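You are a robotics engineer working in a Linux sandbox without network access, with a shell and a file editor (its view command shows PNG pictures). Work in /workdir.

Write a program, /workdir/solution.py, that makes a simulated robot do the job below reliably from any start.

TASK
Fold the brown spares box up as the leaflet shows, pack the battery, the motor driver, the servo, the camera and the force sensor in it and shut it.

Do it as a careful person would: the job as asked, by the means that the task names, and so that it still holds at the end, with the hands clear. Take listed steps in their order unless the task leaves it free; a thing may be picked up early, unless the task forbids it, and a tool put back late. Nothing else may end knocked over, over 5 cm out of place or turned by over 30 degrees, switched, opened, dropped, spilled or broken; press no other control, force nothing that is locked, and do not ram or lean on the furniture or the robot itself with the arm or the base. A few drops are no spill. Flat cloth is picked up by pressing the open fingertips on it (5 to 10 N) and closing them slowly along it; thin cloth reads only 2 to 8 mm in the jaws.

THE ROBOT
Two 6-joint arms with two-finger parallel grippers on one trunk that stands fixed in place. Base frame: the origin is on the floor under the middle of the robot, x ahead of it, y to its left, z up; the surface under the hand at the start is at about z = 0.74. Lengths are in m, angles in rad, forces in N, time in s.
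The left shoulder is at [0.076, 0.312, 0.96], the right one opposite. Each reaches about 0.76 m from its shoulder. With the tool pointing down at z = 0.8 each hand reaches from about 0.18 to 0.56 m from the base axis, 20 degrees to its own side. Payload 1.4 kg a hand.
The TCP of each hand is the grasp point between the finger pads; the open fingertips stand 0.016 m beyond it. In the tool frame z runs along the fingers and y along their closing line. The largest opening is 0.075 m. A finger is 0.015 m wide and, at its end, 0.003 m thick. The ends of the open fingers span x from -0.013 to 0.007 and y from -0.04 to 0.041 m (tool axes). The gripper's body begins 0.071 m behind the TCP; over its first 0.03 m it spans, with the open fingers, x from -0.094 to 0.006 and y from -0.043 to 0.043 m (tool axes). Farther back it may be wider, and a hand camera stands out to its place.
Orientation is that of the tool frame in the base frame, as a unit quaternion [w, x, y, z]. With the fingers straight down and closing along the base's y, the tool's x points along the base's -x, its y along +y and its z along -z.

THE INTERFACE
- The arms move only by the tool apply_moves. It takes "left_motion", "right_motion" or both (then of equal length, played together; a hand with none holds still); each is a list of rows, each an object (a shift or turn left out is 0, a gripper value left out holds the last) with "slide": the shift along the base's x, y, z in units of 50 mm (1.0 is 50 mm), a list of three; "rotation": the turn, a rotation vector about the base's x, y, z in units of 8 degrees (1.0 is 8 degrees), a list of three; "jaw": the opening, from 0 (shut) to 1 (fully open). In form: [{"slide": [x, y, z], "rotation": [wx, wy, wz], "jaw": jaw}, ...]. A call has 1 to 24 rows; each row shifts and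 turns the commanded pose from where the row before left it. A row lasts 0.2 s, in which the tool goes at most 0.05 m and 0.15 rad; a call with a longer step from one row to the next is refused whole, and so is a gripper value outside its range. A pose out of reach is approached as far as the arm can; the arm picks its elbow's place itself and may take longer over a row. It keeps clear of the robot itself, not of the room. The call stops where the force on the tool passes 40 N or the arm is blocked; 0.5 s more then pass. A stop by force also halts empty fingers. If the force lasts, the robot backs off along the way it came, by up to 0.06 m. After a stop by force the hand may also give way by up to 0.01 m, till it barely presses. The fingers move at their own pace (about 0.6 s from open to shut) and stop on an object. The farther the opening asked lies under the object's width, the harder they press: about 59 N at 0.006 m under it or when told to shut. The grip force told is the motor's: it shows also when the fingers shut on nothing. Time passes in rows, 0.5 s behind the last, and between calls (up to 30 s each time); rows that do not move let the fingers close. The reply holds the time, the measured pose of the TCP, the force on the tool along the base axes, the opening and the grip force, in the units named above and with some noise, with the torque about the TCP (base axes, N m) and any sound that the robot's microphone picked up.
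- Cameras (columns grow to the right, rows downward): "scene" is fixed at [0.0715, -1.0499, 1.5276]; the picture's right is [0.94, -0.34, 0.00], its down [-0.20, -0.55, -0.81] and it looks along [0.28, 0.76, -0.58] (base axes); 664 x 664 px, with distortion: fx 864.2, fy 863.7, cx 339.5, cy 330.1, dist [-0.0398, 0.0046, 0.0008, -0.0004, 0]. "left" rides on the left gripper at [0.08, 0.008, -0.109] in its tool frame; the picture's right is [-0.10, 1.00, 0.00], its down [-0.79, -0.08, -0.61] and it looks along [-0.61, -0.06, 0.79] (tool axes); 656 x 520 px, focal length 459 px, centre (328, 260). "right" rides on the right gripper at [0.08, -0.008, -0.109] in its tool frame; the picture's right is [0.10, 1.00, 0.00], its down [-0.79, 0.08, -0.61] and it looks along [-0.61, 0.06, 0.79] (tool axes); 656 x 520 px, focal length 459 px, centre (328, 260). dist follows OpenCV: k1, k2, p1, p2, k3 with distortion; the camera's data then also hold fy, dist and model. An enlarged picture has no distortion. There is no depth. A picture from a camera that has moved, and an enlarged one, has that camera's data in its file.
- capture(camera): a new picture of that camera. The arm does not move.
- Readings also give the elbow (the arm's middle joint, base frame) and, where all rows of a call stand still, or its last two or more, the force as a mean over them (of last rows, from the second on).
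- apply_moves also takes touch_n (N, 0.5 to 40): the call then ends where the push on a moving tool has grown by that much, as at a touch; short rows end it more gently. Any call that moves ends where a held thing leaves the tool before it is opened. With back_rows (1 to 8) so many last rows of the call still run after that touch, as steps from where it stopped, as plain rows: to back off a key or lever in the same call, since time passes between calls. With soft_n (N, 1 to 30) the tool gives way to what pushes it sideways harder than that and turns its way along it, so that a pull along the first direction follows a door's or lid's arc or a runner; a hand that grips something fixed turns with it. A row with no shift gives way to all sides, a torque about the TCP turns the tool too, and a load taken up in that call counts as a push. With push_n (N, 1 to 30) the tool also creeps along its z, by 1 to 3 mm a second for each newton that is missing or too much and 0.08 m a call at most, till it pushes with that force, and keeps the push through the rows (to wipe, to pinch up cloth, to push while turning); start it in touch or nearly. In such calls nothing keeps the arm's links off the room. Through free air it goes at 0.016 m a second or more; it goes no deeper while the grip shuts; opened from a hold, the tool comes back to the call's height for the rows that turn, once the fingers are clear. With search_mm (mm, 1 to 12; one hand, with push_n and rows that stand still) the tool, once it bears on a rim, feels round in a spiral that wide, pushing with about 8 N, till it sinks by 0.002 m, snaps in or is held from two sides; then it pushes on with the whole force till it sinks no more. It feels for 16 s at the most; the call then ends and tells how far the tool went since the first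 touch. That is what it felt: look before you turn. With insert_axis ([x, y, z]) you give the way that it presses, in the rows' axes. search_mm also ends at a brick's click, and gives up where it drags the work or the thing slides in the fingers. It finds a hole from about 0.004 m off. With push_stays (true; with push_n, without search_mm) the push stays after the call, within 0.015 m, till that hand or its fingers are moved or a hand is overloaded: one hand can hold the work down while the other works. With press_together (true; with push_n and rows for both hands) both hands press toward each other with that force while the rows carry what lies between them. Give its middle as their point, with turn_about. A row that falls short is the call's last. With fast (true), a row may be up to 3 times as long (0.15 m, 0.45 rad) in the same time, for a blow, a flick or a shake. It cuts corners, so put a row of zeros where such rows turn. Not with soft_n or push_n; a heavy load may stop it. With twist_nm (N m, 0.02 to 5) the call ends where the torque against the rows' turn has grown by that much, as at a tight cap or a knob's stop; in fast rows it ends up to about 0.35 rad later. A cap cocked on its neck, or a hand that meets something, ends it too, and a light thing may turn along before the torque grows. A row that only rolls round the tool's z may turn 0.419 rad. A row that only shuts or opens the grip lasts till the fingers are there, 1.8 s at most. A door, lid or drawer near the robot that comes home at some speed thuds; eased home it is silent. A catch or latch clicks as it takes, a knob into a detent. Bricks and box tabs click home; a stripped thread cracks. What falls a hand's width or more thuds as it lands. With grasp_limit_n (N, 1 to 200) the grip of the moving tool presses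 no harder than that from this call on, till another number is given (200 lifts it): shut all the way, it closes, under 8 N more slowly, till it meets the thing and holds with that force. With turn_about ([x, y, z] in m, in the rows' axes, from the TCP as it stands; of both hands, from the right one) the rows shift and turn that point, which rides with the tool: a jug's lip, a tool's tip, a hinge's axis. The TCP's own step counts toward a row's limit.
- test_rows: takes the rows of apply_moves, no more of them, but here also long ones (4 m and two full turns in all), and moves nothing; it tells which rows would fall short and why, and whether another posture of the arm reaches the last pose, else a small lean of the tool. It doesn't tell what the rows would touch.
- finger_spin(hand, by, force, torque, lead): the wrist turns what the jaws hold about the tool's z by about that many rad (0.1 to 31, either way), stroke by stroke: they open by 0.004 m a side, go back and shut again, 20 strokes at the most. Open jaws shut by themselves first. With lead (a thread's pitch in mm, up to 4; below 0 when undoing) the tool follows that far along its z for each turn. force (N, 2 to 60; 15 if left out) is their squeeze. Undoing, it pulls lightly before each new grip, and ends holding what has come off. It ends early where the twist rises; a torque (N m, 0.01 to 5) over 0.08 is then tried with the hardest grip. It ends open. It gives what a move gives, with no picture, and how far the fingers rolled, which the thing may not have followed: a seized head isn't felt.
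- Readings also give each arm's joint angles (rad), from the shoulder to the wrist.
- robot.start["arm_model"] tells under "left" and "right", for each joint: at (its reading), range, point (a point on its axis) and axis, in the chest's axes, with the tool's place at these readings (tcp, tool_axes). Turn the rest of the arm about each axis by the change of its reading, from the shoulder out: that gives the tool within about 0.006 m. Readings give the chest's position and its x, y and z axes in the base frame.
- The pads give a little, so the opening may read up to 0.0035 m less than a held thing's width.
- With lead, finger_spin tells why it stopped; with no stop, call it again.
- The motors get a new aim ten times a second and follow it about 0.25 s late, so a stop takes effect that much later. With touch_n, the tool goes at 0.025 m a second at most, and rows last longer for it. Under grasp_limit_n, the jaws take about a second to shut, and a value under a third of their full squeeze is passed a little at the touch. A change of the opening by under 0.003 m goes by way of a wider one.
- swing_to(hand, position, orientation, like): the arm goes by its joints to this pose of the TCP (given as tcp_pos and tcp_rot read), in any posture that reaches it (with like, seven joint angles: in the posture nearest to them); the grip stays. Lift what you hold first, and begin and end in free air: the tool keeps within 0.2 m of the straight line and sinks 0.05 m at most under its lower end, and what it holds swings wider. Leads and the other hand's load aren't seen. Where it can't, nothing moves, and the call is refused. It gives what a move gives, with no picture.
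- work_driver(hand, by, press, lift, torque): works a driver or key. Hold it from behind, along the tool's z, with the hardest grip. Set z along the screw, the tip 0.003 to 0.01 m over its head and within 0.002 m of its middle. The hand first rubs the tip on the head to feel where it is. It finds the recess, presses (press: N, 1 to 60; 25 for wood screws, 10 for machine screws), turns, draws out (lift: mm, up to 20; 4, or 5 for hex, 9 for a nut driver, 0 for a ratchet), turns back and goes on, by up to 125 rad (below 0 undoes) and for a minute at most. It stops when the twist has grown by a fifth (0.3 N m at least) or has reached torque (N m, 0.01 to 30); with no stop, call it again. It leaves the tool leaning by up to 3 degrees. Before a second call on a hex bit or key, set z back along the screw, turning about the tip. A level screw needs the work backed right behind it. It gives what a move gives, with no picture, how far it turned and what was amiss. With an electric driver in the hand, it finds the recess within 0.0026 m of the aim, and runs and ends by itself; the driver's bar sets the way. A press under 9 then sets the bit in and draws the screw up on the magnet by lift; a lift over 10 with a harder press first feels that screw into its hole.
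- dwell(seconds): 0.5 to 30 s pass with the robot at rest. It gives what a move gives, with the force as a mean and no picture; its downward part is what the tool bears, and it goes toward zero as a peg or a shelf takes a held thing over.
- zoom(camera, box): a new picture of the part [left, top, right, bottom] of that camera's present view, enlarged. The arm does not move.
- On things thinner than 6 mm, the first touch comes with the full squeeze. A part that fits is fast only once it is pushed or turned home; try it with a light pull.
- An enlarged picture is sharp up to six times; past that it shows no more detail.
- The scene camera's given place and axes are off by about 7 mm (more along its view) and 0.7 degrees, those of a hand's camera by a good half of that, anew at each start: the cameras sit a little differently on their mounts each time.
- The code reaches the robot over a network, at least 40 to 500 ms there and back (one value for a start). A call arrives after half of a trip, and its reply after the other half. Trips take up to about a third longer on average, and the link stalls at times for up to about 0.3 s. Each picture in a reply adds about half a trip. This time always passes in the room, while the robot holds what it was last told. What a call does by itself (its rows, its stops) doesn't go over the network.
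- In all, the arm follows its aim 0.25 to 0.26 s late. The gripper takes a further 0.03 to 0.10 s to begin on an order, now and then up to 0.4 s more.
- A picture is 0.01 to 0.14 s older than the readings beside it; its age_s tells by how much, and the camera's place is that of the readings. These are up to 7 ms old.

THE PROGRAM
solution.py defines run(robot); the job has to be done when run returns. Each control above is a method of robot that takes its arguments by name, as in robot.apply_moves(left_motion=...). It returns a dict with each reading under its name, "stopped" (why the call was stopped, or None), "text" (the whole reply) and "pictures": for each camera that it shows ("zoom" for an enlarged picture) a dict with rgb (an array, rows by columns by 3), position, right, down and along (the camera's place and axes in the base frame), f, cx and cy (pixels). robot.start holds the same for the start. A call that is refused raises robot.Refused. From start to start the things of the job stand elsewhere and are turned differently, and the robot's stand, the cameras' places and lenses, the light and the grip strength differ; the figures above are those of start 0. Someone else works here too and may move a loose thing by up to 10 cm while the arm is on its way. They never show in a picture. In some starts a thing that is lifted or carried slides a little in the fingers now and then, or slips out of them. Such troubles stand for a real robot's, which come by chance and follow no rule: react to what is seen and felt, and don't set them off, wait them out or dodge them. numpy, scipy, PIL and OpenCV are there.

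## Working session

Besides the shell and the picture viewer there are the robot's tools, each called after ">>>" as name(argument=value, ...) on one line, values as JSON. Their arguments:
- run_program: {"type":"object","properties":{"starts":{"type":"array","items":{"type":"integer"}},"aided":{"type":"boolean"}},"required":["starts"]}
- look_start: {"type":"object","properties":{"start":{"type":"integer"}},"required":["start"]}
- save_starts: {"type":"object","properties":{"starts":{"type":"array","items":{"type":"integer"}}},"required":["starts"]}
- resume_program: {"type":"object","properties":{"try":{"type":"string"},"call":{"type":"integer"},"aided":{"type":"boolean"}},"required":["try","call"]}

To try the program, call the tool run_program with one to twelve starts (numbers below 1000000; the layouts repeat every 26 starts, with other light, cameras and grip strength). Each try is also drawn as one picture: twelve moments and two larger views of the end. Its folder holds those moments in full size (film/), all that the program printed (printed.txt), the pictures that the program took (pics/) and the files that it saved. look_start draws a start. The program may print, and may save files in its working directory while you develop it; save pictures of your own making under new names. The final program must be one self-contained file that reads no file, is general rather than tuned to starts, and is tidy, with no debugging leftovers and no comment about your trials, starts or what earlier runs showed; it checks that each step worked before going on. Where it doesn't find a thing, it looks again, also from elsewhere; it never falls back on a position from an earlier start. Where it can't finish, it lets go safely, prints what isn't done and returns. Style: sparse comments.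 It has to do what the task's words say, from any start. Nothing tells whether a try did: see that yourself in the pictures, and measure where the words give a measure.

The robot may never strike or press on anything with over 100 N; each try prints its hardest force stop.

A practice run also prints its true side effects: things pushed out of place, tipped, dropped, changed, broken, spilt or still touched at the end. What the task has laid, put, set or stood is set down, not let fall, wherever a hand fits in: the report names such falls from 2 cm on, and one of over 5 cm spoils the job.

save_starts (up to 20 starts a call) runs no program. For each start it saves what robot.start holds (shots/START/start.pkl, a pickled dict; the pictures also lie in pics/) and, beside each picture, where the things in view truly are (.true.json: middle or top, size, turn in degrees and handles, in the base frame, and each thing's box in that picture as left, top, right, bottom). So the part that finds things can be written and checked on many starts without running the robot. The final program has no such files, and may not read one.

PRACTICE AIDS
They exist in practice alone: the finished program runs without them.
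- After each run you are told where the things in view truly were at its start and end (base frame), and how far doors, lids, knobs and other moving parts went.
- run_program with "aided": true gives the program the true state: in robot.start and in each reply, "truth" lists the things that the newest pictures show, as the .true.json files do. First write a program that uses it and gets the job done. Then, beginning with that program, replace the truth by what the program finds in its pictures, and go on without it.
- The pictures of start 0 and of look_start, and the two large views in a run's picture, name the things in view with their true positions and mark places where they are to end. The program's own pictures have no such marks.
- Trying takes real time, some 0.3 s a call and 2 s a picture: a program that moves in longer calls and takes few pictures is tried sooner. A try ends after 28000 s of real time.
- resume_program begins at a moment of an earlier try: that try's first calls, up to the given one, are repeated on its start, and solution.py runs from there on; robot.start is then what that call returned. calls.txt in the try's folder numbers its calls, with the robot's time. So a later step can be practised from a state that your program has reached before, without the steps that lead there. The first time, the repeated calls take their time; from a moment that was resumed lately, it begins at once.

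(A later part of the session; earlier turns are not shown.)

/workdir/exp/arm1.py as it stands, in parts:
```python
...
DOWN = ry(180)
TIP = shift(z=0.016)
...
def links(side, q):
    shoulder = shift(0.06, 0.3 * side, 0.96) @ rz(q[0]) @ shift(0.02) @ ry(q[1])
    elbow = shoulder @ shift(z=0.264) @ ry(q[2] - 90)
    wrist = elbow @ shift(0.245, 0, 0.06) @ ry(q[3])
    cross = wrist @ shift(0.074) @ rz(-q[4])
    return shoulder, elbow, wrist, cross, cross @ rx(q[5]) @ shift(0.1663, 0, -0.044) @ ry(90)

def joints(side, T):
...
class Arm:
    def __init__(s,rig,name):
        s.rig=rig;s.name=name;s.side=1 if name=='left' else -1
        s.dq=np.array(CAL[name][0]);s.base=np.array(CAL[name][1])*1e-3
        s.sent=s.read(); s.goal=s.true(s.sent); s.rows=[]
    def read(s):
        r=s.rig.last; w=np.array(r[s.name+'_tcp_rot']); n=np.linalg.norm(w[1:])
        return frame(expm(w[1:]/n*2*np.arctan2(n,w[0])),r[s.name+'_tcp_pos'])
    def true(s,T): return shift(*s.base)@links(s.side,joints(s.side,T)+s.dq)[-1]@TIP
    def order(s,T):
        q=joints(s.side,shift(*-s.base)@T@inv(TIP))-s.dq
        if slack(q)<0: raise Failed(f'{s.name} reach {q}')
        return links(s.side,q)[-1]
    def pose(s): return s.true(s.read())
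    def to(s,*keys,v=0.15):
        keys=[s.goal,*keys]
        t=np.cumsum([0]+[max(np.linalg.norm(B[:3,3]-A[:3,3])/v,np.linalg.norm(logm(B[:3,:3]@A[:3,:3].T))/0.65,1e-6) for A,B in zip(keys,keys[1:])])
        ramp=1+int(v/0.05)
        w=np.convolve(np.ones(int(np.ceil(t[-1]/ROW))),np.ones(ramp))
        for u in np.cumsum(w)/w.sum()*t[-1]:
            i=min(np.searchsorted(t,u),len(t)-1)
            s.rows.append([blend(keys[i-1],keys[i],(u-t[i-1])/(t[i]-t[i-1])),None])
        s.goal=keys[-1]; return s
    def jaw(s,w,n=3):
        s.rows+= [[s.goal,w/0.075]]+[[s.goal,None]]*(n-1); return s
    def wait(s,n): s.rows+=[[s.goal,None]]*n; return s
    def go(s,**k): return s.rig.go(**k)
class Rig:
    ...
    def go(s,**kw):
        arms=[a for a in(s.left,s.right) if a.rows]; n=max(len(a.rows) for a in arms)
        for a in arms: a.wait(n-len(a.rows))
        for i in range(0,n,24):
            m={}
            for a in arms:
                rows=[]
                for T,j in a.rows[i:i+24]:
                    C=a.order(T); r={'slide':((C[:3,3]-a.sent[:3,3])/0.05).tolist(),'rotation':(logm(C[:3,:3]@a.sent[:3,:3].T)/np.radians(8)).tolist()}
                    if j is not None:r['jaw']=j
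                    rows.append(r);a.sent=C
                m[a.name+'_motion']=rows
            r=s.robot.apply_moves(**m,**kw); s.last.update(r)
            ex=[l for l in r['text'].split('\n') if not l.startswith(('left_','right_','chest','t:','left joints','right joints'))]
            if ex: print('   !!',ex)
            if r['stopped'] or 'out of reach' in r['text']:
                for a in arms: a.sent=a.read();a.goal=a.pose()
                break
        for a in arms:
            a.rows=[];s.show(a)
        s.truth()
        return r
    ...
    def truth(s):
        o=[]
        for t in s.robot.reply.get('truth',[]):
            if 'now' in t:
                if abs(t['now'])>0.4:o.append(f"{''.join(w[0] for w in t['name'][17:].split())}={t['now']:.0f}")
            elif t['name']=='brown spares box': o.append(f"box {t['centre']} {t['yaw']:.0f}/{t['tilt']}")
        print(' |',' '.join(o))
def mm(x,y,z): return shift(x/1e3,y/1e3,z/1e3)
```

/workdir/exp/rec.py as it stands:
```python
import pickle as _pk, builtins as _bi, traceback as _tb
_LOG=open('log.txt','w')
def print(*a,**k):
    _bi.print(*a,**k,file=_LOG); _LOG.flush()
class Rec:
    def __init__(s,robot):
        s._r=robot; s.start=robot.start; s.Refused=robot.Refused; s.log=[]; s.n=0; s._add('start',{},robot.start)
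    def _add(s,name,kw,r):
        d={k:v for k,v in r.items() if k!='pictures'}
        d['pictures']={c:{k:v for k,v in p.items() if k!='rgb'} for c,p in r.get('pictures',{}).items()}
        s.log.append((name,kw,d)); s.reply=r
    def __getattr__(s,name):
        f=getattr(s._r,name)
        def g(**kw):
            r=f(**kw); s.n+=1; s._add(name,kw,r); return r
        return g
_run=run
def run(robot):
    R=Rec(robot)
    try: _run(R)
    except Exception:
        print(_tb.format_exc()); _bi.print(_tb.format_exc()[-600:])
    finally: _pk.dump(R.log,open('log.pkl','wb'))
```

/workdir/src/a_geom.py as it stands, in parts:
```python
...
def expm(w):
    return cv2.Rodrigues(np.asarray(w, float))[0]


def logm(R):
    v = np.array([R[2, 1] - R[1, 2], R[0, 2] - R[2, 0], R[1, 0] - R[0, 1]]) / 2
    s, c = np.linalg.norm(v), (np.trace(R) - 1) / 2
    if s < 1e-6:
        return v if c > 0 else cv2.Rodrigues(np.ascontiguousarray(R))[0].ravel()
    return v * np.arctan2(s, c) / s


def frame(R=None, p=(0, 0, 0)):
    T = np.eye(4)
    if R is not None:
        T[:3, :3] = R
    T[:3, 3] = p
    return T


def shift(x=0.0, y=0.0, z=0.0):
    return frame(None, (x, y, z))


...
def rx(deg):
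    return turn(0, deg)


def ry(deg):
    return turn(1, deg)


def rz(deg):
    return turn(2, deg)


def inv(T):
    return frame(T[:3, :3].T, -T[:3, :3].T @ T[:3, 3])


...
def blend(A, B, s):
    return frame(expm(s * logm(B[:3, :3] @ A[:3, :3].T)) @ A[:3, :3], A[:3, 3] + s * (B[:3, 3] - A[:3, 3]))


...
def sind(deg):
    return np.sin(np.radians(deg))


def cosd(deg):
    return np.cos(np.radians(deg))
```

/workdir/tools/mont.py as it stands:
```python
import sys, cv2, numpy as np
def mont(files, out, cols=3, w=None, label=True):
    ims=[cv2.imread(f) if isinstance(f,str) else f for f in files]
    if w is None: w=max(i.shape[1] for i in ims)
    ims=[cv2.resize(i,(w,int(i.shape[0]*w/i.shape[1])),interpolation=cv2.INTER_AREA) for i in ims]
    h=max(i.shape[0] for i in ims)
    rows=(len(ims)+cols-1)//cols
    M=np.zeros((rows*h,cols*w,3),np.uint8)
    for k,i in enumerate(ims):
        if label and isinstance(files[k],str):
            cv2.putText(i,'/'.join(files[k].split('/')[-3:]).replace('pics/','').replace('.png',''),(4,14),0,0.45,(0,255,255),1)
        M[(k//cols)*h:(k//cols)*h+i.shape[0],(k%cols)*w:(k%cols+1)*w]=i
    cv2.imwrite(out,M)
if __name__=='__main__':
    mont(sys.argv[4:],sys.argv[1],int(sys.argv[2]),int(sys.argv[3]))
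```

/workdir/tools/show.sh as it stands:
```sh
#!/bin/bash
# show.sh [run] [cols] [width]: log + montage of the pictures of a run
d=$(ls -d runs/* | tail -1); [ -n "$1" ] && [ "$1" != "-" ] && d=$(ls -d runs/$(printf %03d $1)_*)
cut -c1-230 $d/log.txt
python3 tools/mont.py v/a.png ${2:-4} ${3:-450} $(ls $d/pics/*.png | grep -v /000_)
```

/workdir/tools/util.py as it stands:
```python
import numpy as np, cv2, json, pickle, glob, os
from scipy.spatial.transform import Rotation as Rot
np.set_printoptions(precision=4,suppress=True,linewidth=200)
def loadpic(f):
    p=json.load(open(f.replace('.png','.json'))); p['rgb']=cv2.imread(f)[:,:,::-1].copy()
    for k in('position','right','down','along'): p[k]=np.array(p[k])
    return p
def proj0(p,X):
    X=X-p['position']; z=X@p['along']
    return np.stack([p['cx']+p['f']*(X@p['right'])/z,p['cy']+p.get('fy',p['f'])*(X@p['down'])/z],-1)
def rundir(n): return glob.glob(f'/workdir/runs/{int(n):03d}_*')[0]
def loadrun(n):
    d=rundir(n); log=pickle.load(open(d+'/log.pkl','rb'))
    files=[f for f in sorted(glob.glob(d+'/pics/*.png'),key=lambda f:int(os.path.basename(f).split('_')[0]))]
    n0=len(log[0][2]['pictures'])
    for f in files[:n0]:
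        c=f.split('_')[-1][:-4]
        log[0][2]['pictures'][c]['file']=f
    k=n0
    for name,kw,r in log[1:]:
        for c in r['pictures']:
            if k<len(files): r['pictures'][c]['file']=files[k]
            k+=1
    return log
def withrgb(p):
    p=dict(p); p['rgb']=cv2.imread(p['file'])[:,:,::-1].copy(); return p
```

View /workdir/v/a.png

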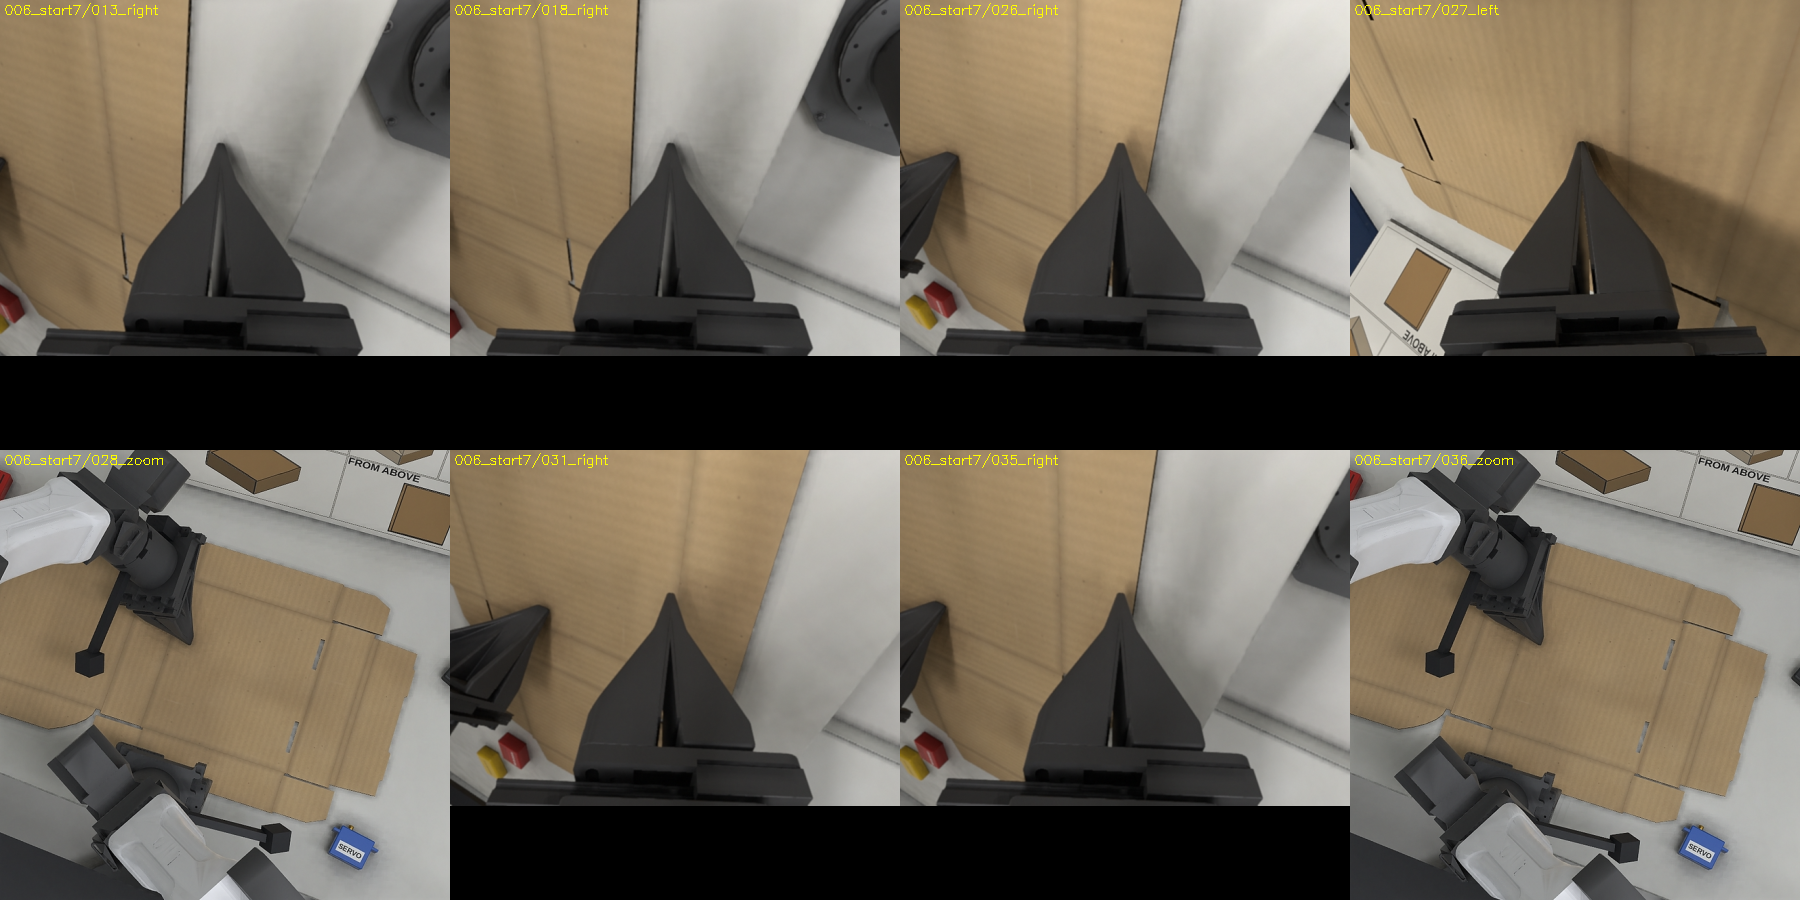

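```bash
cd /workdir; cat > /tmp/k.py <<'EOF'
import sys; sys.path.insert(0,'tools')
from util import *
exec(open('src/a_geom.py').read()); exec(open('exp/arm1.py').read())
def rd(r,h):
    w=r[h+'_tcp_rot']; return frame(Rot.from_quat(w[1:]+w[:1]).as_matrix(),r[h+'_tcp_pos'])
def jac(side,q):
    T=links(side,q)[-1];J=[]
    for e in np.eye(6)*0.01:
        U=links(side,q+e)[-1];J.append(np.r_[U[:3,3]-T[:3,3],logm(U[:3,:3]@T[:3,:3].T)]/np.radians(0.01))
    return np.array(J).T
log=loadrun(sys.argv[1])
for h,side in(('right',-1),('left',1)):
    C=rd(log[0][2],h);E=[];Tq=[]
    for n,kw,r in log[1:]:
        if n!='apply_moves':continue
        for row in kw.get(h+'_motion',[]):
            C=frame(expm(np.array(row['rotation'])*np.radians(8))@C[:3,:3],C[:3,3]+np.array(row['slide'])*0.05)
        q=np.degrees(np.array(r[h+'_joint angles'])[[0,1,3,4,5,6]]-[0,0,0,0,np.pi/2,0])*[-side,1,1,1,-side,-side]
        tau=jac(side,q).T@np.r_[r[h+'_ft_force'],r[h+'_torque']]
        E.append(q-joints(side,C));Tq.append(tau)
        if h=='right' or len(E)<8:print(np.round(E[-1],2),np.round(tau,2),np.round(q-joints(side,rd(r,h)),1))
    E=np.radians(E);Tq=np.array(Tq)
    print(h,[np.round(np.polyfit(E[:,i],Tq[:,i],1),2) for i in range(6)])
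EOF
python3 /tmp/k.py 6
```

```text
[ 0.11 -0.32  0.55 -0.04 -0.08 -0.4 ] [-0.49 -0.08  0.91  0.74  0.26 -0.01] [ 0.  -0.   0.   0.   0.1 -0. ]
[ 0.11 -0.21  0.32 -0.04 -0.08 -0.29] [-0.48  0.04  0.73  0.52  0.23  0.01] [-0.1 -0.   0.  -0.1  0.  -0.1]
[ 0.11 -0.21  0.32 -0.04 -0.08 -0.29] [-0.44  0.03  0.82  0.61  0.23 -0.03] [-0.1  0.   0.  -0.1  0.  -0.1]
[ 0.11 -0.21  0.32 -0.04 -0.08 -0.29] [-0.3   0.1   0.62  0.43  0.18 -0.05] [-0.1 -0.   0.1 -0.1  0.  -0.1]
[ 0.11 -0.21  0.32 -0.04 -0.08 -0.29] [-0.58  0.02  0.83  0.64  0.28 -0.06] [-0.1 -0.   0.1 -0.1  0.  -0.1]
[ 0.17 -0.21  0.32 -0.04 -0.08 -0.29] [-0.01  0.21  0.61  0.35 -0.06  0.01] [ 0.  -0.   0.1 -0.1  0.  -0. ]
[ 0.11 -0.53  0.34  0.16 -0.08 -0.23] [ 0.21 -0.6  -0.49 -0.09  0.02 -0.06] [ 0.  -0.1  0.  -0.   0.  -0.1]
[ 0.17 -0.42  0.25  0.31 -0.08 -0.23] [ 0.1  -0.58  0.73  0.7   0.19  0.02] [ 0.   0.1 -0.1  0.1  0.   0. ]
[ 0.17 -0.72  0.32  0.77  0.44 -0.11] [ 0.36 -1.84  0.18  0.73  0.38 -0.01] [-0.   0.1  0.   0.   0.1  0. ]
[ 0.4  -0.96  0.17  1.33  1.01 -0.11] [ 1.89 -4.17 -0.37  1.12  0.35  0.08] [ 0.   0.  -0.   0.1  0.1 -0.1]
[ 1.01 -1.   -0.    3.12 -0.04  1.08] [ 4.35 -6.23 -1.37  1.18 -0.29  0.28] [ 0.  0.  0.  0. -0. -0.]
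[ 1.18 -1.04 -0.47  4.51 -0.69  1.57] [ 5.27 -7.62 -1.49  1.66 -0.43  0.37] [-0.  -0.1  0.1 -0.1  0.1  0.1]
[ 1.29 -1.38 -0.22  5.15 -1.73  1.88] [ 5.67 -8.62 -1.91  1.72 -0.53  0.41] [-0.  -0.   0.  -0.   0.  -0.1]
[ 0.98 -0.71  0.14  3.8  -2.85  1.92] [ 4.38 -4.49 -1.39  0.69 -0.98  0.26] [ 0.   0.1 -0.1  0.1 -0.   0. ]
[ 0.01 -0.29  0.22  0.58 -0.43  0.44] [-0.11  0.03 -0.43 -0.3  -0.05 -0.  ] [ 0.   0.1 -0.  -0.  -0.   0.1]
[ 0.07 -0.37  0.41 -0.23 -0.41  0.38] [-0.03  0.35 -0.29 -0.37 -0.21  0.01] [ 0.  -0.1  0.  -0.1 -0.   0. ]
[ 0.06 -0.14  0.54 -0.45 -0.35  0.32] [ 0.4   0.57  0.08 -0.19 -0.36  0.09] [ 0.   0.  -0.   0.1 -0.1 -0. ]
[ 0.01 -0.22  0.48 -0.41 -0.27  0.29] [ 0.34  0.39  0.15 -0.07 -0.28  0.09] [ 0.  -0.  -0.1  0.1 -0.   0.1]
[ 0.06 -0.    0.15 -0.14 -0.13  0.25] [ 0.18  0.87  0.6   0.07 -0.3   0.1 ] [-0.  -0.   0.1 -0.  -0.   0. ]
[ 0.06 -0.37  0.37  0.06  0.07  0.38] [-0.09 -0.27  0.25  0.28  0.12  0.04] [-0.1  0.  -0.  -0.  -0.  -0. ]
[ 0.27 -0.27  0.23 -0.15  0.59  0.56] [-0.1   0.46  0.88  0.44 -0.03  0.11] [-0.1 -0.1 -0.   0.  -0.1 -0. ]
[ 0.11 -0.19  0.09  0.34 -0.23 -0.1 ] [-0.08  0.39  0.19 -0.   -0.1  -0.04] [ 0.   0.1 -0.1 -0.   0.1 -0. ]
right [array([277.67,  -0.54]), array([433.67,   2.02]), array([145.35,  -0.6 ]), array([15.18,  0.27]), array([20.65,  0.03]), array([10.05,  0.02])]
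[ 0.33  0.29 -0.77  0.85 -0.08  0.66] [-0.33 -0.09  0.63  0.58  0.13  0.01] [ 0.  -0.1  0.1 -0.1 -0.1 -0.1]
[ 0.16 -0.03 -0.24  0.41 -0.08  0.55] [-0.05 -0.14  0.5   0.48  0.11 -0.05] [ 0.  -0.1  0.1 -0.2 -0.   0. ]
[ 0.16  0.02 -0.27  0.61 -0.08  0.55] [-0.04 -0.12  0.59  0.5   0.08  0.06] [-0.  -0.  -0.   0.1 -0.  -0. ]
[ 0.16 -0.14 -0.45  1.01  0.15  0.43] [ 0.03 -0.91  0.7   0.9   0.29  0.04] [ 0.   0.  -0.1  0.   0.1 -0.1]
[ 0.22 -0.53 -0.21  0.94  1.12  0.15] [ 2.37 -4.6  -2.62 -0.35  0.15 -0.06] [-0.1  0.1 -0.1  0.1 -0.  -0.1]
[ 0.33 -0.83 -0.41  1.38  1.93 -0.02] [ 1.03 -4.41 -1.39  0.51  0.7  -0.1 ] [-0. -0.  0.  0.  0.  0.]
[ 0.33 -0.83 -0.41  1.38  1.93 -0.02] [ 1.3  -3.77 -0.81  0.74  0.56 -0.04] [-0. -0.  0.  0.  0.  0.]
left [array([271.51,  -0.4 ]), array([254.74,  -0.72]), array([-7.76, -1.11]), array([-0.71,  0.42]), array([11.59,  0.14]), array([ 9.13, -0.08])]
```

```bash
cd /workdir; python3 - <<'EOF'
s=open('exp/arm1.py').read()
s=s.replace('''    def order(s,T):
        q=joints(s.side,shift(*-s.base)@T@inv(TIP))-s.dq
''','''    def order(s,T,F):
        q=joints(s.side,shift(*-s.base)@T@inv(TIP))-s.dq
        if np.any(F):
            J=np.array([(links(s.side,q+e)[-1]@TIP-links(s.side,q)[-1]@TIP)[:3,3] for e in np.eye(6)*0.01])/np.radians(0.01)
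            q=q+np.degrees(J@F/np.array([250,230,190,19,19,11]))
''')
s=s.replace("s.rows=[]\n    def read","s.rows=[]; s.F=np.zeros(3)\n    def read")
s=s.replace("def to(s,*keys,v=0.15):\n        keys=[s.goal,*keys]","def to(s,*keys,v=0.15):\n        Fs=[s.F]+[np.array(k[1],float) if isinstance(k,tuple) else np.zeros(3) for k in keys]\n        keys=[s.goal]+[k[0] if isinstance(k,tuple) else k for k in keys]")
s=s.replace("s.rows.append([blend(keys[i-1],keys[i],(u-t[i-1])/(t[i]-t[i-1])),None])","a=(u-t[i-1])/(t[i]-t[i-1]); s.rows.append([blend(keys[i-1],keys[i],a),None,Fs[i-1]+a*(Fs[i]-Fs[i-1])])")
s=s.replace("s.goal=keys[-1]; return s","s.goal=keys[-1]; s.F=Fs[-1]; return s")
s=s.replace("[[s.goal,w/0.075]]+[[s.goal,None]]","[[s.goal,w/0.075,s.F]]+[[s.goal,None,s.F]]").replace("[[s.goal,None]]*n","[[s.goal,None,s.F]]*n")
s=s.replace("for T,j in a.rows","for T,j,F in a.rows").replace("C=a.order(T)","C=a.order(T,F)")
open('exp/arm1.py','w').write(s)
EOF
cat > exp/e4.py <<'EOF'
def run(robot):
    g=Rig(robot);L,R=g.left,g.right
    B=g.B=shift(0.4286,-0.003,0.74)@rz(3.65); Rb=B[:3,:3]
    OL=rx(-30)@DOWN
    OR=rz(90)@DOWN
    def snap(): 
        robot.zoom(camera='scene',box=[230,180,470,420]); g.truth()
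    L.jaw(0,1).to(B@mm(30,60,40)@OL); R.jaw(0,1).to(B@mm(-150,-100,120)@OR,B@mm(-148,-20,30)@OR); g.go()
    L.to(B@mm(30,60,3)@OL,v=0.05).to((B@mm(30,60,2)@OL,(0,0,-15)),v=0.1).go()
    R.to(B@mm(-148,-20,4)@OR,v=0.04).go()
    R.to((B@mm(-148,-20,1)@OR,(0,0,-3)),v=0.04).go()
    robot.capture(camera='right')
    def arc(a,r,f): return (B@mm(-91.5-r*cosd(a)-3,-20,0.5+r*sind(a))@OR,Rb@[f*cosd(a),0,-f*sind(a)])
    R.to((arc(0,48,0)[0],Rb@[5,0,-1]),v=0.02).go()
    robot.capture(camera='right')
    for a in (3,6,10,15,22,30,40):
        R.to(arc(a,48,5),v=0.02).go()
    robot.capture(camera='right'); robot.capture(camera='left'); snap()
    R.to(arc(50,46,3),arc(65,38,0),v=0.02).go()
    R.to(arc(75,38,0),arc(88,38,0),v=0.04).go()
    robot.capture(camera='right')
    R.to(arc(55,38,0),arc(30,55,0),v=0.04).go()
    robot.dwell(seconds=5); g.truth()
    robot.capture(camera='right'); snap()
EOF
cat src/a_geom.py exp/arm1.py exp/e4.py exp/rec.py > solution.py
```

```text
(no output)
```

>>> run_program(starts=[7], aided=true)

```text
start 7: the program ran to its end; ended at 28 s after 24 calls; force stops 0; side effects: spares is still touched; picture: runs/007_start7/film.png
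truly, at the start (base frame, m): brown spares box middle [0.429, -0.003, 0.741], turned 4.0 degrees; battery middle [0.605, 0.455, 0.749], turned 95.0 degrees; brown spares box inside top [0.428, -0.001, 0.743], turned 4.0 degrees; motor driver middle [0.534, 0.351, 0.749], turned -92.0 degrees; servo middle [0.293, -0.195, 0.75], turned -96.0 degrees; camera middle [0.519, -0.249, 0.75], turned -110.0 degrees; force sensor middle [0.336, 0.433, 0.749], turned -4.0 degrees; brown spares box left lid wing middle [0.309, 0.209, 0.741], turned to 0.0 degrees (shut 90.0, open 0.0); brown spares box lid middle [0.415, 0.213, 0.741], turned to 0.0 degrees (shut 90.0, open 0.0); brown spares box left back ear middle [0.306, 0.099, 0.741], turned to 0.0 degrees (shut 90.0, open 0.0); brown spares box lid flap middle [0.408, 0.313, 0.741], turned to 0.0 degrees (shut 90.0, open 0.0); brown spares box back wall middle [0.421, 0.107, 0.741], turned to -0.0 degrees (shut 90.0, open 0.0); brown spares box right lid wing middle [0.52, 0.223, 0.741], turned to 0.0 degrees (shut 90.0, open 0.0); brown spares box left side middle [0.313, -0.011, 0.741], turned to 0.0 degrees (shut 90.0, open 0.0); brown spares box right back ear middle [0.537, 0.114, 0.741], turned to 0.0 degrees (shut 90.0, open 0.0); top tool chest drawer middle [0.611, -0.7, 0.872], slid to 0.0 (shut 0.0, open 0.375)
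truly, at the end (base frame, m): brown spares box middle [0.429, -0.003, 0.741], turned 4.0 degrees; battery middle [0.605, 0.455, 0.749], turned 95.0 degrees; brown spares box inside top [0.428, -0.002, 0.743], turned 4.0 degrees; motor driver middle [0.534, 0.351, 0.749], turned -92.0 degrees; servo middle [0.293, -0.195, 0.75], turned -96.0 degrees; camera middle [0.519, -0.249, 0.75], turned -110.0 degrees; brown spares box back wall middle [0.421, 0.107, 0.741], turned to 0.1 degrees (shut 90.0, open 0.0); brown spares box left side middle [0.313, -0.011, 0.742], turned to 0.9 degrees (shut 90.0, open 0.0); brown spares box right back ear middle [0.537, 0.114, 0.742], turned to 0.1 degrees (shut 90.0, open 0.0); brown spares box left front ear middle [0.321, -0.123, 0.742], turned to -0.0 degrees (shut 90.0, open 0.0); brown spares box right side middle [0.544, 0.004, 0.742], turned to 0.1 degrees (shut 90.0, open 0.0); brown spares box left back ear middle [0.306, 0.099, 0.742], turned to 0.0 degrees (shut 90.0, open 0.0); brown spares box lid middle [0.414, 0.212, 0.742], turned to -0.1 degrees (shut 90.0, open 0.0); brown spares box right lid wing middle [0.52, 0.223, 0.742], turned to 0.0 degrees (shut 90.0, open 0.0); brown spares box front wall middle [0.436, -0.114, 0.742], turned to -0.0 degrees (shut 90.0, open 0.0); brown spares box wall top middle [0.438, -0.141, 0.742], turned to -0.0 degrees (shut 90.0, open 0.0)
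truly, parts that move: brown spares box left lid wing turns from 90 (shut) to 0 (open) degrees: 0 at the start, 0 to 0 on the way, 0 at the end; brown spares box lid turns from 90 (shut) to 0 (open) degrees: 0 at the start, -0.1 to 0 on the way, -0.1 at the end; brown spares box left back ear turns from 90 (shut) to 0 (open) degrees: 0 at the start, 0 to 0.1 on the way, 0 at the end; brown spares box lid flap turns from 90 (shut) to 0 (open) degrees: 0 at the start, 0 to 0 on the way, 0 at the end; brown spares box back wall turns from 90 (shut) to 0 (open) degrees: -0 at the start, -0 to 0.1 on the way, 0.1 at the end; brown spares box right lid wing turns from 90 (shut) to 0 (open) degrees: 0 at the start, 0 to 0 on the way, 0 at the end; brown spares box left side turns from 90 (shut) to 0 (open) degrees: 0 at the start, 0 to 4.2 on the way, 0.9 at the end; brown spares box right back ear turns from 90 (shut) to 0 (open) degrees: 0 at the start, 0 to 0.1 on the way, 0.1 at the end
```

```bash
cd /workdir; tools/show.sh
```

```text
#1 l goal [30. 60. 40.] at [32.5 62.5 40.5] F[-2.5, 0.8, 1.3] w0.0#1 r goal [-148.  -20.   30.] at [-148.1  -22.    31.8] F[-1.9, -3.2, 1.9] w0.0 | box [0.429, -0.003, 0.741] 4/0
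#2 l goal [30. 60.  2.] at [27.5 63.8 -2.6] F[3.5, 2.1, 15.9] w0.0 | box [0.429, -0.003, 0.741] 4/0
#3 r goal [-148.  -20.    4.] at [-147.5  -21.1    6.4] F[0.3, -0.1, 1.0] w0.0 | box [0.429, -0.003, 0.741] 4/0
#4 r goal [-148.  -20.    1.] at [-148.1  -20.8    2.6] F[-0.9, -2.0, 5.0] w0.0 | box [0.429, -0.003, 0.741] 4/0
#6 r goal [-142.  -20.    0.] at [-136.8  -17.9    3.3] F[-5.8, -3.6, 0.7] w0.0 | box [0.429, -0.003, 0.741] 4/0
#8 r goal [-142.  -20.    3.] at [-136.8  -17.8    3.9] F[-2.5, -0.7, -1.1] w0.0 | box [0.429, -0.003, 0.741] 4/0 ls=1
#9 r goal [-142.  -20.    6.] at [-136.3  -17.7    5.9] F[-3.4, 0.4, -3.7] w0.0 | box [0.429, -0.003, 0.741] 4/0 ls=2
#10 r goal [-142.  -20.    9.] at [-136.4  -17.8    8.3] F[0.2, 2.5, -3.5] w0.0 | box [0.429, -0.003, 0.741] 4/0 ls=4
#11 r goal [-141.  -20.   13.] at [-128.5  -14.    13.5] F[0.0, 0.7, -1.9] w0.0 | box [0.429, -0.003, 0.741] 4/0 ls=1
#12 r goal [-139.  -20.   18.] at [-126.   -14.5   17.2] F[0.8, 1.4, -2.6] w0.0 | box [0.429, -0.003, 0.741] 4/0 ls=1
#13 r goal [-136.  -20.   24.] at [-123.8  -15.1   23. ] F[-0.1, 0.5, -1.6] w0.0 | box [0.429, -0.003, 0.741] 4/0 ls=1
#14 r goal [-131.  -20.   31.] at [-120.6  -13.8   29.9] F[-1.3, -0.5, -1.4] w0.0 | box [0.429, -0.003, 0.741] 4/0 ls=1
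 | box [0.429, -0.003, 0.741] 4/0 ls=1
#18 r goal [-111.  -20.   35.] at [-109.2  -20.    35.6] F[-2.6, -3.4, 1.0] w0.0 | box [0.429, -0.003, 0.741] 4/0 ls=1
#19 r goal [-96. -20.  38.] at [-94.7 -20.6  39.8] F[-4.1, -2.3, 1.0] w0.0 | box [0.429, -0.003, 0.741] 4/0 ls=1
#21 r goal [-142.  -20.   28.] at [-140.4  -21.9   28.3] F[3.2, 1.8, -0.2] w0.0 | box [0.429, -0.003, 0.741] 4/0 ls=1
 | box [0.429, -0.003, 0.741] 4/0 ls=1
 | box [0.429, -0.003, 0.741] 4/0 ls=1
```

View /workdir/v/a.png

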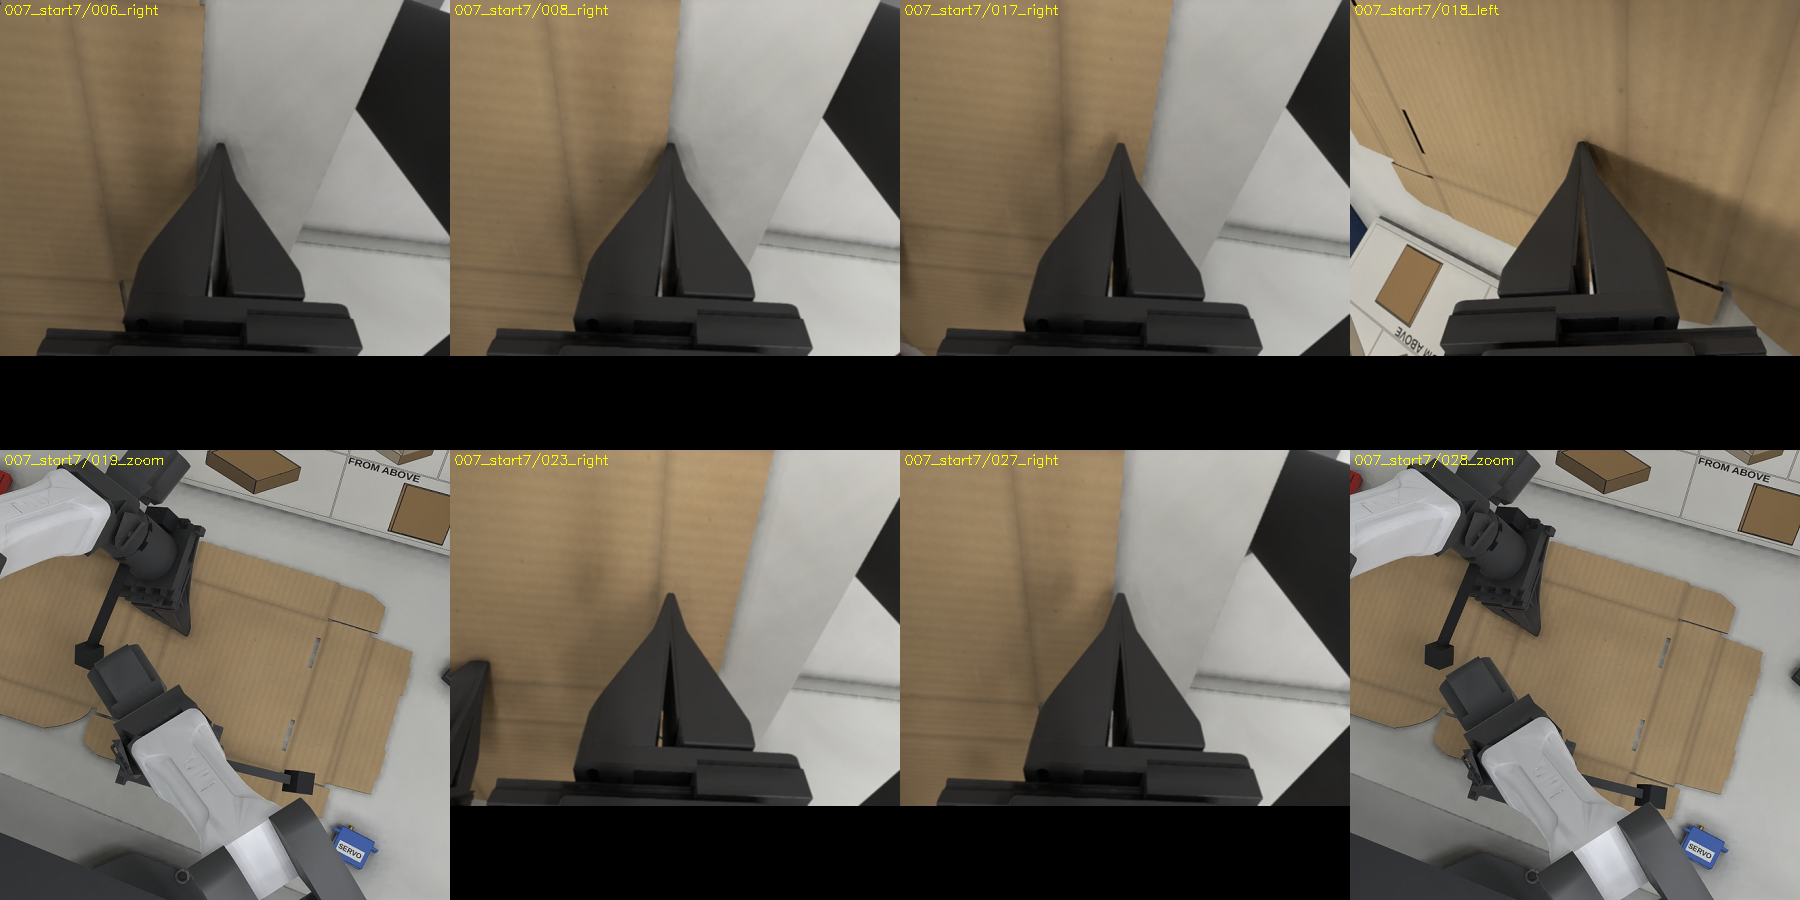

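```bash
cd /workdir; cat > exp/e4.py <<'EOF'
def run(robot):
    g=Rig(robot);L,R=g.left,g.right
    B=g.B=shift(0.4286,-0.003,0.74)@rz(3.65); Rb=B[:3,:3]
    OL=rx(-30)@DOWN
    def ang(n): return [t['now'] for t in robot.reply['truth'] if t['name'].endswith(n)][0]
    L.jaw(0,1).to(B@mm(30,60,40)@OL); R.to(B@mm(-150,-100,120)@rz(90)@DOWN); g.go()
    L.to(B@mm(30,60,3)@OL,v=0.05).to((B@mm(30,60,2)@OL,(0,0,-22)),v=0.1).go()
    for tilt,w,f in [(0,0,10),(0,0.075,6),(0,0.075,10),(20,0,6),(20,0,10),(40,0,6),(40,0,10),(55,0,8)]:
        c=[t['centre'] for t in robot.reply['truth'] if t['name']=='brown spares box'][0]; B[:2,3]=c[:2]
        print('== tilt',tilt,'w',w,'f',f)
        OR=ry(-tilt if w==0 else 6)@rz(90)@DOWN@shift(y=-w/2)
        def arc(a,r,f): return (B@mm(-91.5-r*cosd(a)-1,-20,0.5+r*sind(a)+3*sind(tilt))@OR,Rb@[f*cosd(a),0,-f*sind(a)])
        R.jaw(w,1).to(B@mm(-147,-20,30)@OR).to(B@mm(-147,-20,5)@OR,v=0.05).to((arc(0,54,0)[0],(0,0,-3)),v=0.04).go()
        R.to((arc(0,48,0)[0],Rb@[f/2,0,-2]),v=0.02).to((arc(0,48,0)[0],Rb@[f,0,-2])).go()
        R.to(arc(10,48,f),v=0.02).go()
        if ang('left side')>3:
            R.to(arc(20,48,f),v=0.02).go()
            robot.capture(camera='right')
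        R.to(arc(20,60,0),v=0.04).go()
        if ang('left side')>1.5:
            O=rz(90)@DOWN
            R.jaw(0,1).to(B@mm(-150,-20,40)@O,B@mm(-130,-20,30)@O).to(B@mm(-130,-20,0)@O,v=0.05).to(B@mm(-130,-20,30)@O).go()
EOF
cat src/a_geom.py exp/arm1.py exp/e4.py exp/rec.py > solution.py
```

```text
(no output)
```

>>> run_program(starts=[7], aided=true)

```text
start 7: the program ran to its end; ended at 54 s after 36 calls; force stops 0; side effects: spares is still touched; picture: runs/008_start7/film.png
truly, at the start (base frame, m): brown spares box middle [0.429, -0.003, 0.741], turned 4.0 degrees; battery middle [0.605, 0.455, 0.749], turned 95.0 degrees; brown spares box inside top [0.428, -0.001, 0.743], turned 4.0 degrees; motor driver middle [0.534, 0.351, 0.749], turned -92.0 degrees; servo middle [0.293, -0.195, 0.75], turned -96.0 degrees; camera middle [0.519, -0.249, 0.75], turned -110.0 degrees; force sensor middle [0.336, 0.433, 0.749], turned -4.0 degrees; brown spares box left lid wing middle [0.309, 0.209, 0.741], turned to 0.0 degrees (shut 90.0, open 0.0); brown spares box lid middle [0.415, 0.213, 0.741], turned to 0.0 degrees (shut 90.0, open 0.0); brown spares box left back ear middle [0.306, 0.099, 0.741], turned to 0.0 degrees (shut 90.0, open 0.0); brown spares box lid flap middle [0.408, 0.313, 0.741], turned to 0.0 degrees (shut 90.0, open 0.0); brown spares box back wall middle [0.421, 0.107, 0.741], turned to -0.0 degrees (shut 90.0, open 0.0); brown spares box right lid wing middle [0.52, 0.223, 0.741], turned to 0.0 degrees (shut 90.0, open 0.0); brown spares box left side middle [0.313, -0.011, 0.741], turned to 0.0 degrees (shut 90.0, open 0.0); brown spares box right back ear middle [0.537, 0.114, 0.741], turned to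 0.0 degrees (shut 90.0, open 0.0); top tool chest drawer middle [0.611, -0.7, 0.872], slid to 0.0 (shut 0.0, open 0.375)
truly, at the end (base frame, m): brown spares box middle [0.429, -0.004, 0.741], turned 4.0 degrees; battery middle [0.605, 0.455, 0.749], turned 95.0 degrees; brown spares box inside top [0.429, -0.003, 0.743], turned 4.0 degrees; motor driver middle [0.534, 0.351, 0.749], turned -92.0 degrees; servo middle [0.293, -0.195, 0.75], turned -96.0 degrees; camera middle [0.519, -0.249, 0.75], turned -110.0 degrees; force sensor middle [0.336, 0.433, 0.749], turned -4.0 degrees; brown spares box back wall middle [0.421, 0.106, 0.741], turned to 0.2 degrees (shut 90.0, open 0.0); brown spares box left side middle [0.314, -0.012, 0.742], turned to 1.3 degrees (shut 90.0, open 0.0); brown spares box right back ear middle [0.536, 0.114, 0.742], turned to 0.2 degrees (shut 90.0, open 0.0); brown spares box left front ear middle [0.322, -0.125, 0.742], turned to -0.0 degrees (shut 90.0, open 0.0); brown spares box right side middle [0.544, 0.004, 0.742], turned to 0.1 degrees (shut 90.0, open 0.0); brown spares box left back ear middle [0.306, 0.097, 0.742], turned to 0.1 degrees (shut 90.0, open 0.0); brown spares box lid middle [0.414, 0.211, 0.742], turned to -0.2 degrees (shut 90.0, open 0.0); brown spares box right lid wing middle [0.519, 0.222, 0.742], turned to 0.0 degrees (shut 90.0, open 0.0); brown spares box front wall middle [0.437, -0.115, 0.742], turned to 0.0 degrees (shut 90.0, open 0.0)
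truly, parts that move: brown spares box left lid wing turns from 90 (shut) to 0 (open) degrees: 0 at the start, 0 to 0 on the way, 0 at the end; brown spares box lid turns from 90 (shut) to 0 (open) degrees: 0 at the start, -0.2 to 0 on the way, -0.2 at the end; brown spares box left back ear turns from 90 (shut) to 0 (open) degrees: 0 at the start, 0 to 0.1 on the way, 0.1 at the end; brown spares box lid flap turns from 90 (shut) to 0 (open) degrees: 0 at the start, 0 to 0 on the way, 0 at the end; brown spares box back wall turns from 90 (shut) to 0 (open) degrees: -0 at the start, -0 to 0.2 on the way, 0.2 at the end; brown spares box right lid wing turns from 90 (shut) to 0 (open) degrees: 0 at the start, 0 to 0 on the way, 0 at the end; brown spares box left side turns from 90 (shut) to 0 (open) degrees: 0 at the start, 0 to 5.6 on the way, 1.3 at the end; brown spares box right back ear turns from 90 (shut) to 0 (open) degrees: 0 at the start, 0 to 0.2 on the way, 0.2 at the end
```

```bash
cd /workdir; tools/show.sh
```

```text
#1 l goal [30. 60. 40.] at [32.7 62.2 40.3] F[-4.2, 1.3, 1.1] w0.0#1 r goal [-150. -100.  120.] at [-152.3 -101.8  118.8] F[-2.2, -2.6, 0.6] w74.9 | box [0.429, -0.003, 0.741] 4/0
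#2 l goal [30. 60.  2.] at [24.  65.6 -5.4] F[4.5, 4.4, 23.8] w0.0 | box [0.429, -0.003, 0.741] 4/0
== tilt 0 w 0 f 10
#3 r goal [-146.  -20.    0.] at [-146.9  -19.6    2.4] F[-1.3, -1.8, 7.6] w0.0 | box [0.429, -0.003, 0.741] 4/0
#4 r goal [-140.  -20.    0.] at [-136.   -18.5    3.1] F[-9.7, -3.4, 1.0] w0.0 | box [0.429, -0.003, 0.741] 4/0
#5 r goal [-140.  -20.    9.] at [-135.5  -18.6    8.4] F[-6.0, -0.7, -2.6] w0.0 | box [0.429, -0.003, 0.741] 4/0 ls=6
#6 r goal [-138.  -20.   17.] at [-111.5  -10.4   18.2] F[0.1, 0.4, -0.3] w0.0 | box [0.429, -0.004, 0.741] 4/0
#8 r goal [-149.  -20.   21.] at [-148.7  -21.2   21.1] F[2.1, 3.8, -1.7] w0.0 | box [0.429, -0.004, 0.741] 4/0
== tilt 0 w 0.075 f 6
#9 r goal [-109.  -20.   -3.] at [-110.3  -21.4    6.6] F[-3.6, 0.0, 21.4] w74.0 | box [0.429, -0.004, 0.741] 4/0
#10 r goal [-103.  -20.   -3.] at [-107.4  -21.6    8.1] F[-9.5, 1.0, 18.9] w73.4 | box [0.429, -0.004, 0.741] 4/0
#11 r goal [-102.  -20.    5.] at [-106.3  -21.     9.7] F[-3.6, 3.4, 7.4] w73.8 | box [0.429, -0.004, 0.741] 4/0
#12 r goal [-112.  -20.   17.] at [-112.4  -20.8   15.9] F[2.6, 2.9, -1.7] w74.4 | box [0.429, -0.004, 0.741] 4/0
== tilt 0 w 0.075 f 10
#13 r goal [-109.  -20.   -3.] at [-109.5  -20.1    6.7] F[-4.3, 1.3, 21.2] w74.0 | box [0.429, -0.004, 0.741] 4/0
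#14 r goal [-103.  -20.   -3.] at [-105.5  -19.7    8.2] F[-13.3, 0.9, 17.2] w73.1 | box [0.429, -0.004, 0.741] 4/0
#15 r goal [-102.  -20.    5.] at [-72.9 -12.8   7.5] F[-0.4, 1.7, 0.2] w74.1 | box [0.429, -0.004, 0.741] 4/0
#16 r goal [-112.  -20.   17.] at [-110.5  -22.2   17.8] F[3.7, 3.1, -1.3] w74.1 | box [0.429, -0.004, 0.741] 4/0
== tilt 20 w 0 f 6
#17 r goal [-147.  -20.    2.] at [-148.   -21.4    3. ] F[-3.6, -2.2, 11.7] w0.0 | box [0.429, -0.004, 0.741] 4/0
#18 r goal [-141.  -20.    2.] at [-136.3  -18.7    3.9] F[-5.2, -3.1, 2.7] w0.0 | box [0.429, -0.004, 0.741] 4/0
#19 r goal [-140.  -20.   10.] at [-129.2  -16.8   13.2] F[-0.9, 0.6, -1.9] w0.0 | box [0.429, -0.004, 0.741] 4/0
#20 r goal [-149.  -20.   22.] at [-147.3  -19.3   22.5] F[-0.6, -1.1, -1.1] w0.0 | box [0.429, -0.004, 0.741] 4/0
== tilt 20 w 0 f 10
#21 r goal [-147.  -20.    2.] at [-148.5  -21.2    3.2] F[-3.1, 0.9, 9.4] w0.0 | box [0.429, -0.004, 0.741] 4/0
#22 r goal [-141.  -20.    2.] at [-135.5  -18.4    5.1] F[-7.8, -1.5, 0.2] w0.0 | box [0.429, -0.004, 0.741] 4/0
#23 r goal [-140.  -20.   10.] at [-120.1  -13.    18.8] F[-0.4, -0.6, -1.0] w0.0 | box [0.429, -0.004, 0.741] 4/0 ls=1
#24 r goal [-149.  -20.   22.] at [-148.4  -20.3   23.5] F[1.8, 2.9, -2.5] w0.0 | box [0.429, -0.004, 0.741] 4/0 ls=1
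== tilt 40 w 0 f 6
   !! ["right hand out of reach, approached as far as the arm can: row 9 (row 9: the arm would meet the robot's body; short by 0.006 m and 0.0 rad)"]
#25 r goal [-144.  -17.   19.] at [-144.3  -16.6   18.9] F[3.0, -3.0, 9.5] w0.0 | box [0.429, -0.004, 0.741] 4/0 ls=1
   !! ["right hand out of reach, approached as far as the arm can: row 1 (row 1: the arm would meet the robot's body; short by 0.006 m and 0.017 rad)"]
#26 r goal [-144.  -17.   19.] at [-144.2  -16.7   18.8] F[2.2, -0.6, 3.0] w0.0 | box [0.429, -0.004, 0.741] 4/0 ls=1
   !! ['the right wrist leant on something, up to 35 N', 'hardest press of base, trunk or arm so far: 35 N']
#27 r goal [-140.  -20.   11.] at [-142.8  -21.3   14.5] F[-6.5, -4.9, 14.9] w0.0 | box [0.429, -0.004, 0.741] 4/0 ls=1
   !! ['the right wrist leant on something, up to 34 N', 'hardest press of base, trunk or arm so far: 35 N']
#28 r goal [-149.  -20.   23.] at [-145.4  -19.7   22.5] F[9.1, 3.1, 0.1] w0.0 | box [0.429, -0.004, 0.741] 4/0 ls=1
== tilt 40 w 0 f 10
   !! ["right hand out of reach, approached as far as the arm can: row 6 (row 6: the arm would meet the robot's body; short by 0.003 m and 0.0 rad)", 'hardest press of base, trunk or arm so far: 35 N']
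#29 r goal [-146.  -20.   21.] at [-146.3  -20.3   21.2] F[4.0, -3.6, 11.2] w0.0 | box [0.429, -0.004, 0.741] 4/0 ls=1
   !! ["right hand out of reach, approached as far as the arm can: row 1 (row 1: the arm would meet the robot's body; short by 0.005 m and 0.017 rad)", 'hardest press of base, trunk or arm so far: 35 N']
#30 r goal [-146.  -20.   21.] at [-146.3  -20.3   21.2] F[2.5, -2.7, 11.5] w0.0 | box [0.429, -0.004, 0.741] 4/0 ls=1
   !! ['the right wrist leant on something, up to 34 N', 'hardest press of base, trunk or arm so far: 35 N']
#31 r goal [-140.  -20.   11.] at [-141.5  -20.6   15.7] F[-7.3, -5.4, 14.8] w0.0 | box [0.429, -0.004, 0.741] 4/0 ls=1
   !! ['the right wrist leant on something, up to 33 N', 'hardest press of base, trunk or arm so far: 35 N']
#32 r goal [-149.  -20.   23.] at [-145.1  -19.4   19.7] F[9.1, 6.2, -5.0] w0.0 | box [0.429, -0.004, 0.741] 4/0 ls=1
== tilt 55 w 0 f 8
   !! ["right hand out of reach, approached as far as the arm can: row 3 (row 3: the arm would meet the robot's body; short by 0.001 m and 0.052 rad)", 'hardest press of base, trunk or arm so far: 35 N']
#33 r goal [-144.  -19.   20.] at [-144.3  -18.6   20.1] F[8.5, 3.4, -3.7] w0.0 | box [0.429, -0.004, 0.741] 4/0 ls=1
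   !! ["right hand out of reach, approached as far as the arm can: row 1 (row 1: the arm would meet the robot's body; short by 0.007 m and 0.035 rad)", 'hardest press of base, trunk or arm so far: 35 N']
#34 r goal [-144.  -19.   20.] at [-144.3  -18.6   20.2] F[8.3, 3.7, -4.2] w0.0 | box [0.429, -0.004, 0.741] 4/0 ls=1
   !! ["right hand out of reach, approached as far as the arm can: row 1 (row 1: the arm would meet the robot's body; short by 0.01 m and 0.122 rad)", 'hardest press of base, trunk or arm so far: 35 N']
#35 r goal [-144.  -19.   20.] at [-144.3  -18.6   20.2] F[8.6, 4.4, -4.5] w0.0 | box [0.429, -0.004, 0.741] 4/0 ls=1
   !! ["right hand out of reach, approached as far as the arm can: row 1 (row 1: the arm would meet the robot's body; short by 0.003 m and 0.14 rad)", 'hardest press of base, trunk or arm so far: 35 N']
#36 r goal [-144.  -19.   20.] at [-144.2  -18.6   20.3] F[8.6, 4.1, -4.2] w0.0 | box [0.429, -0.004, 0.741] 4/0 ls=1
```

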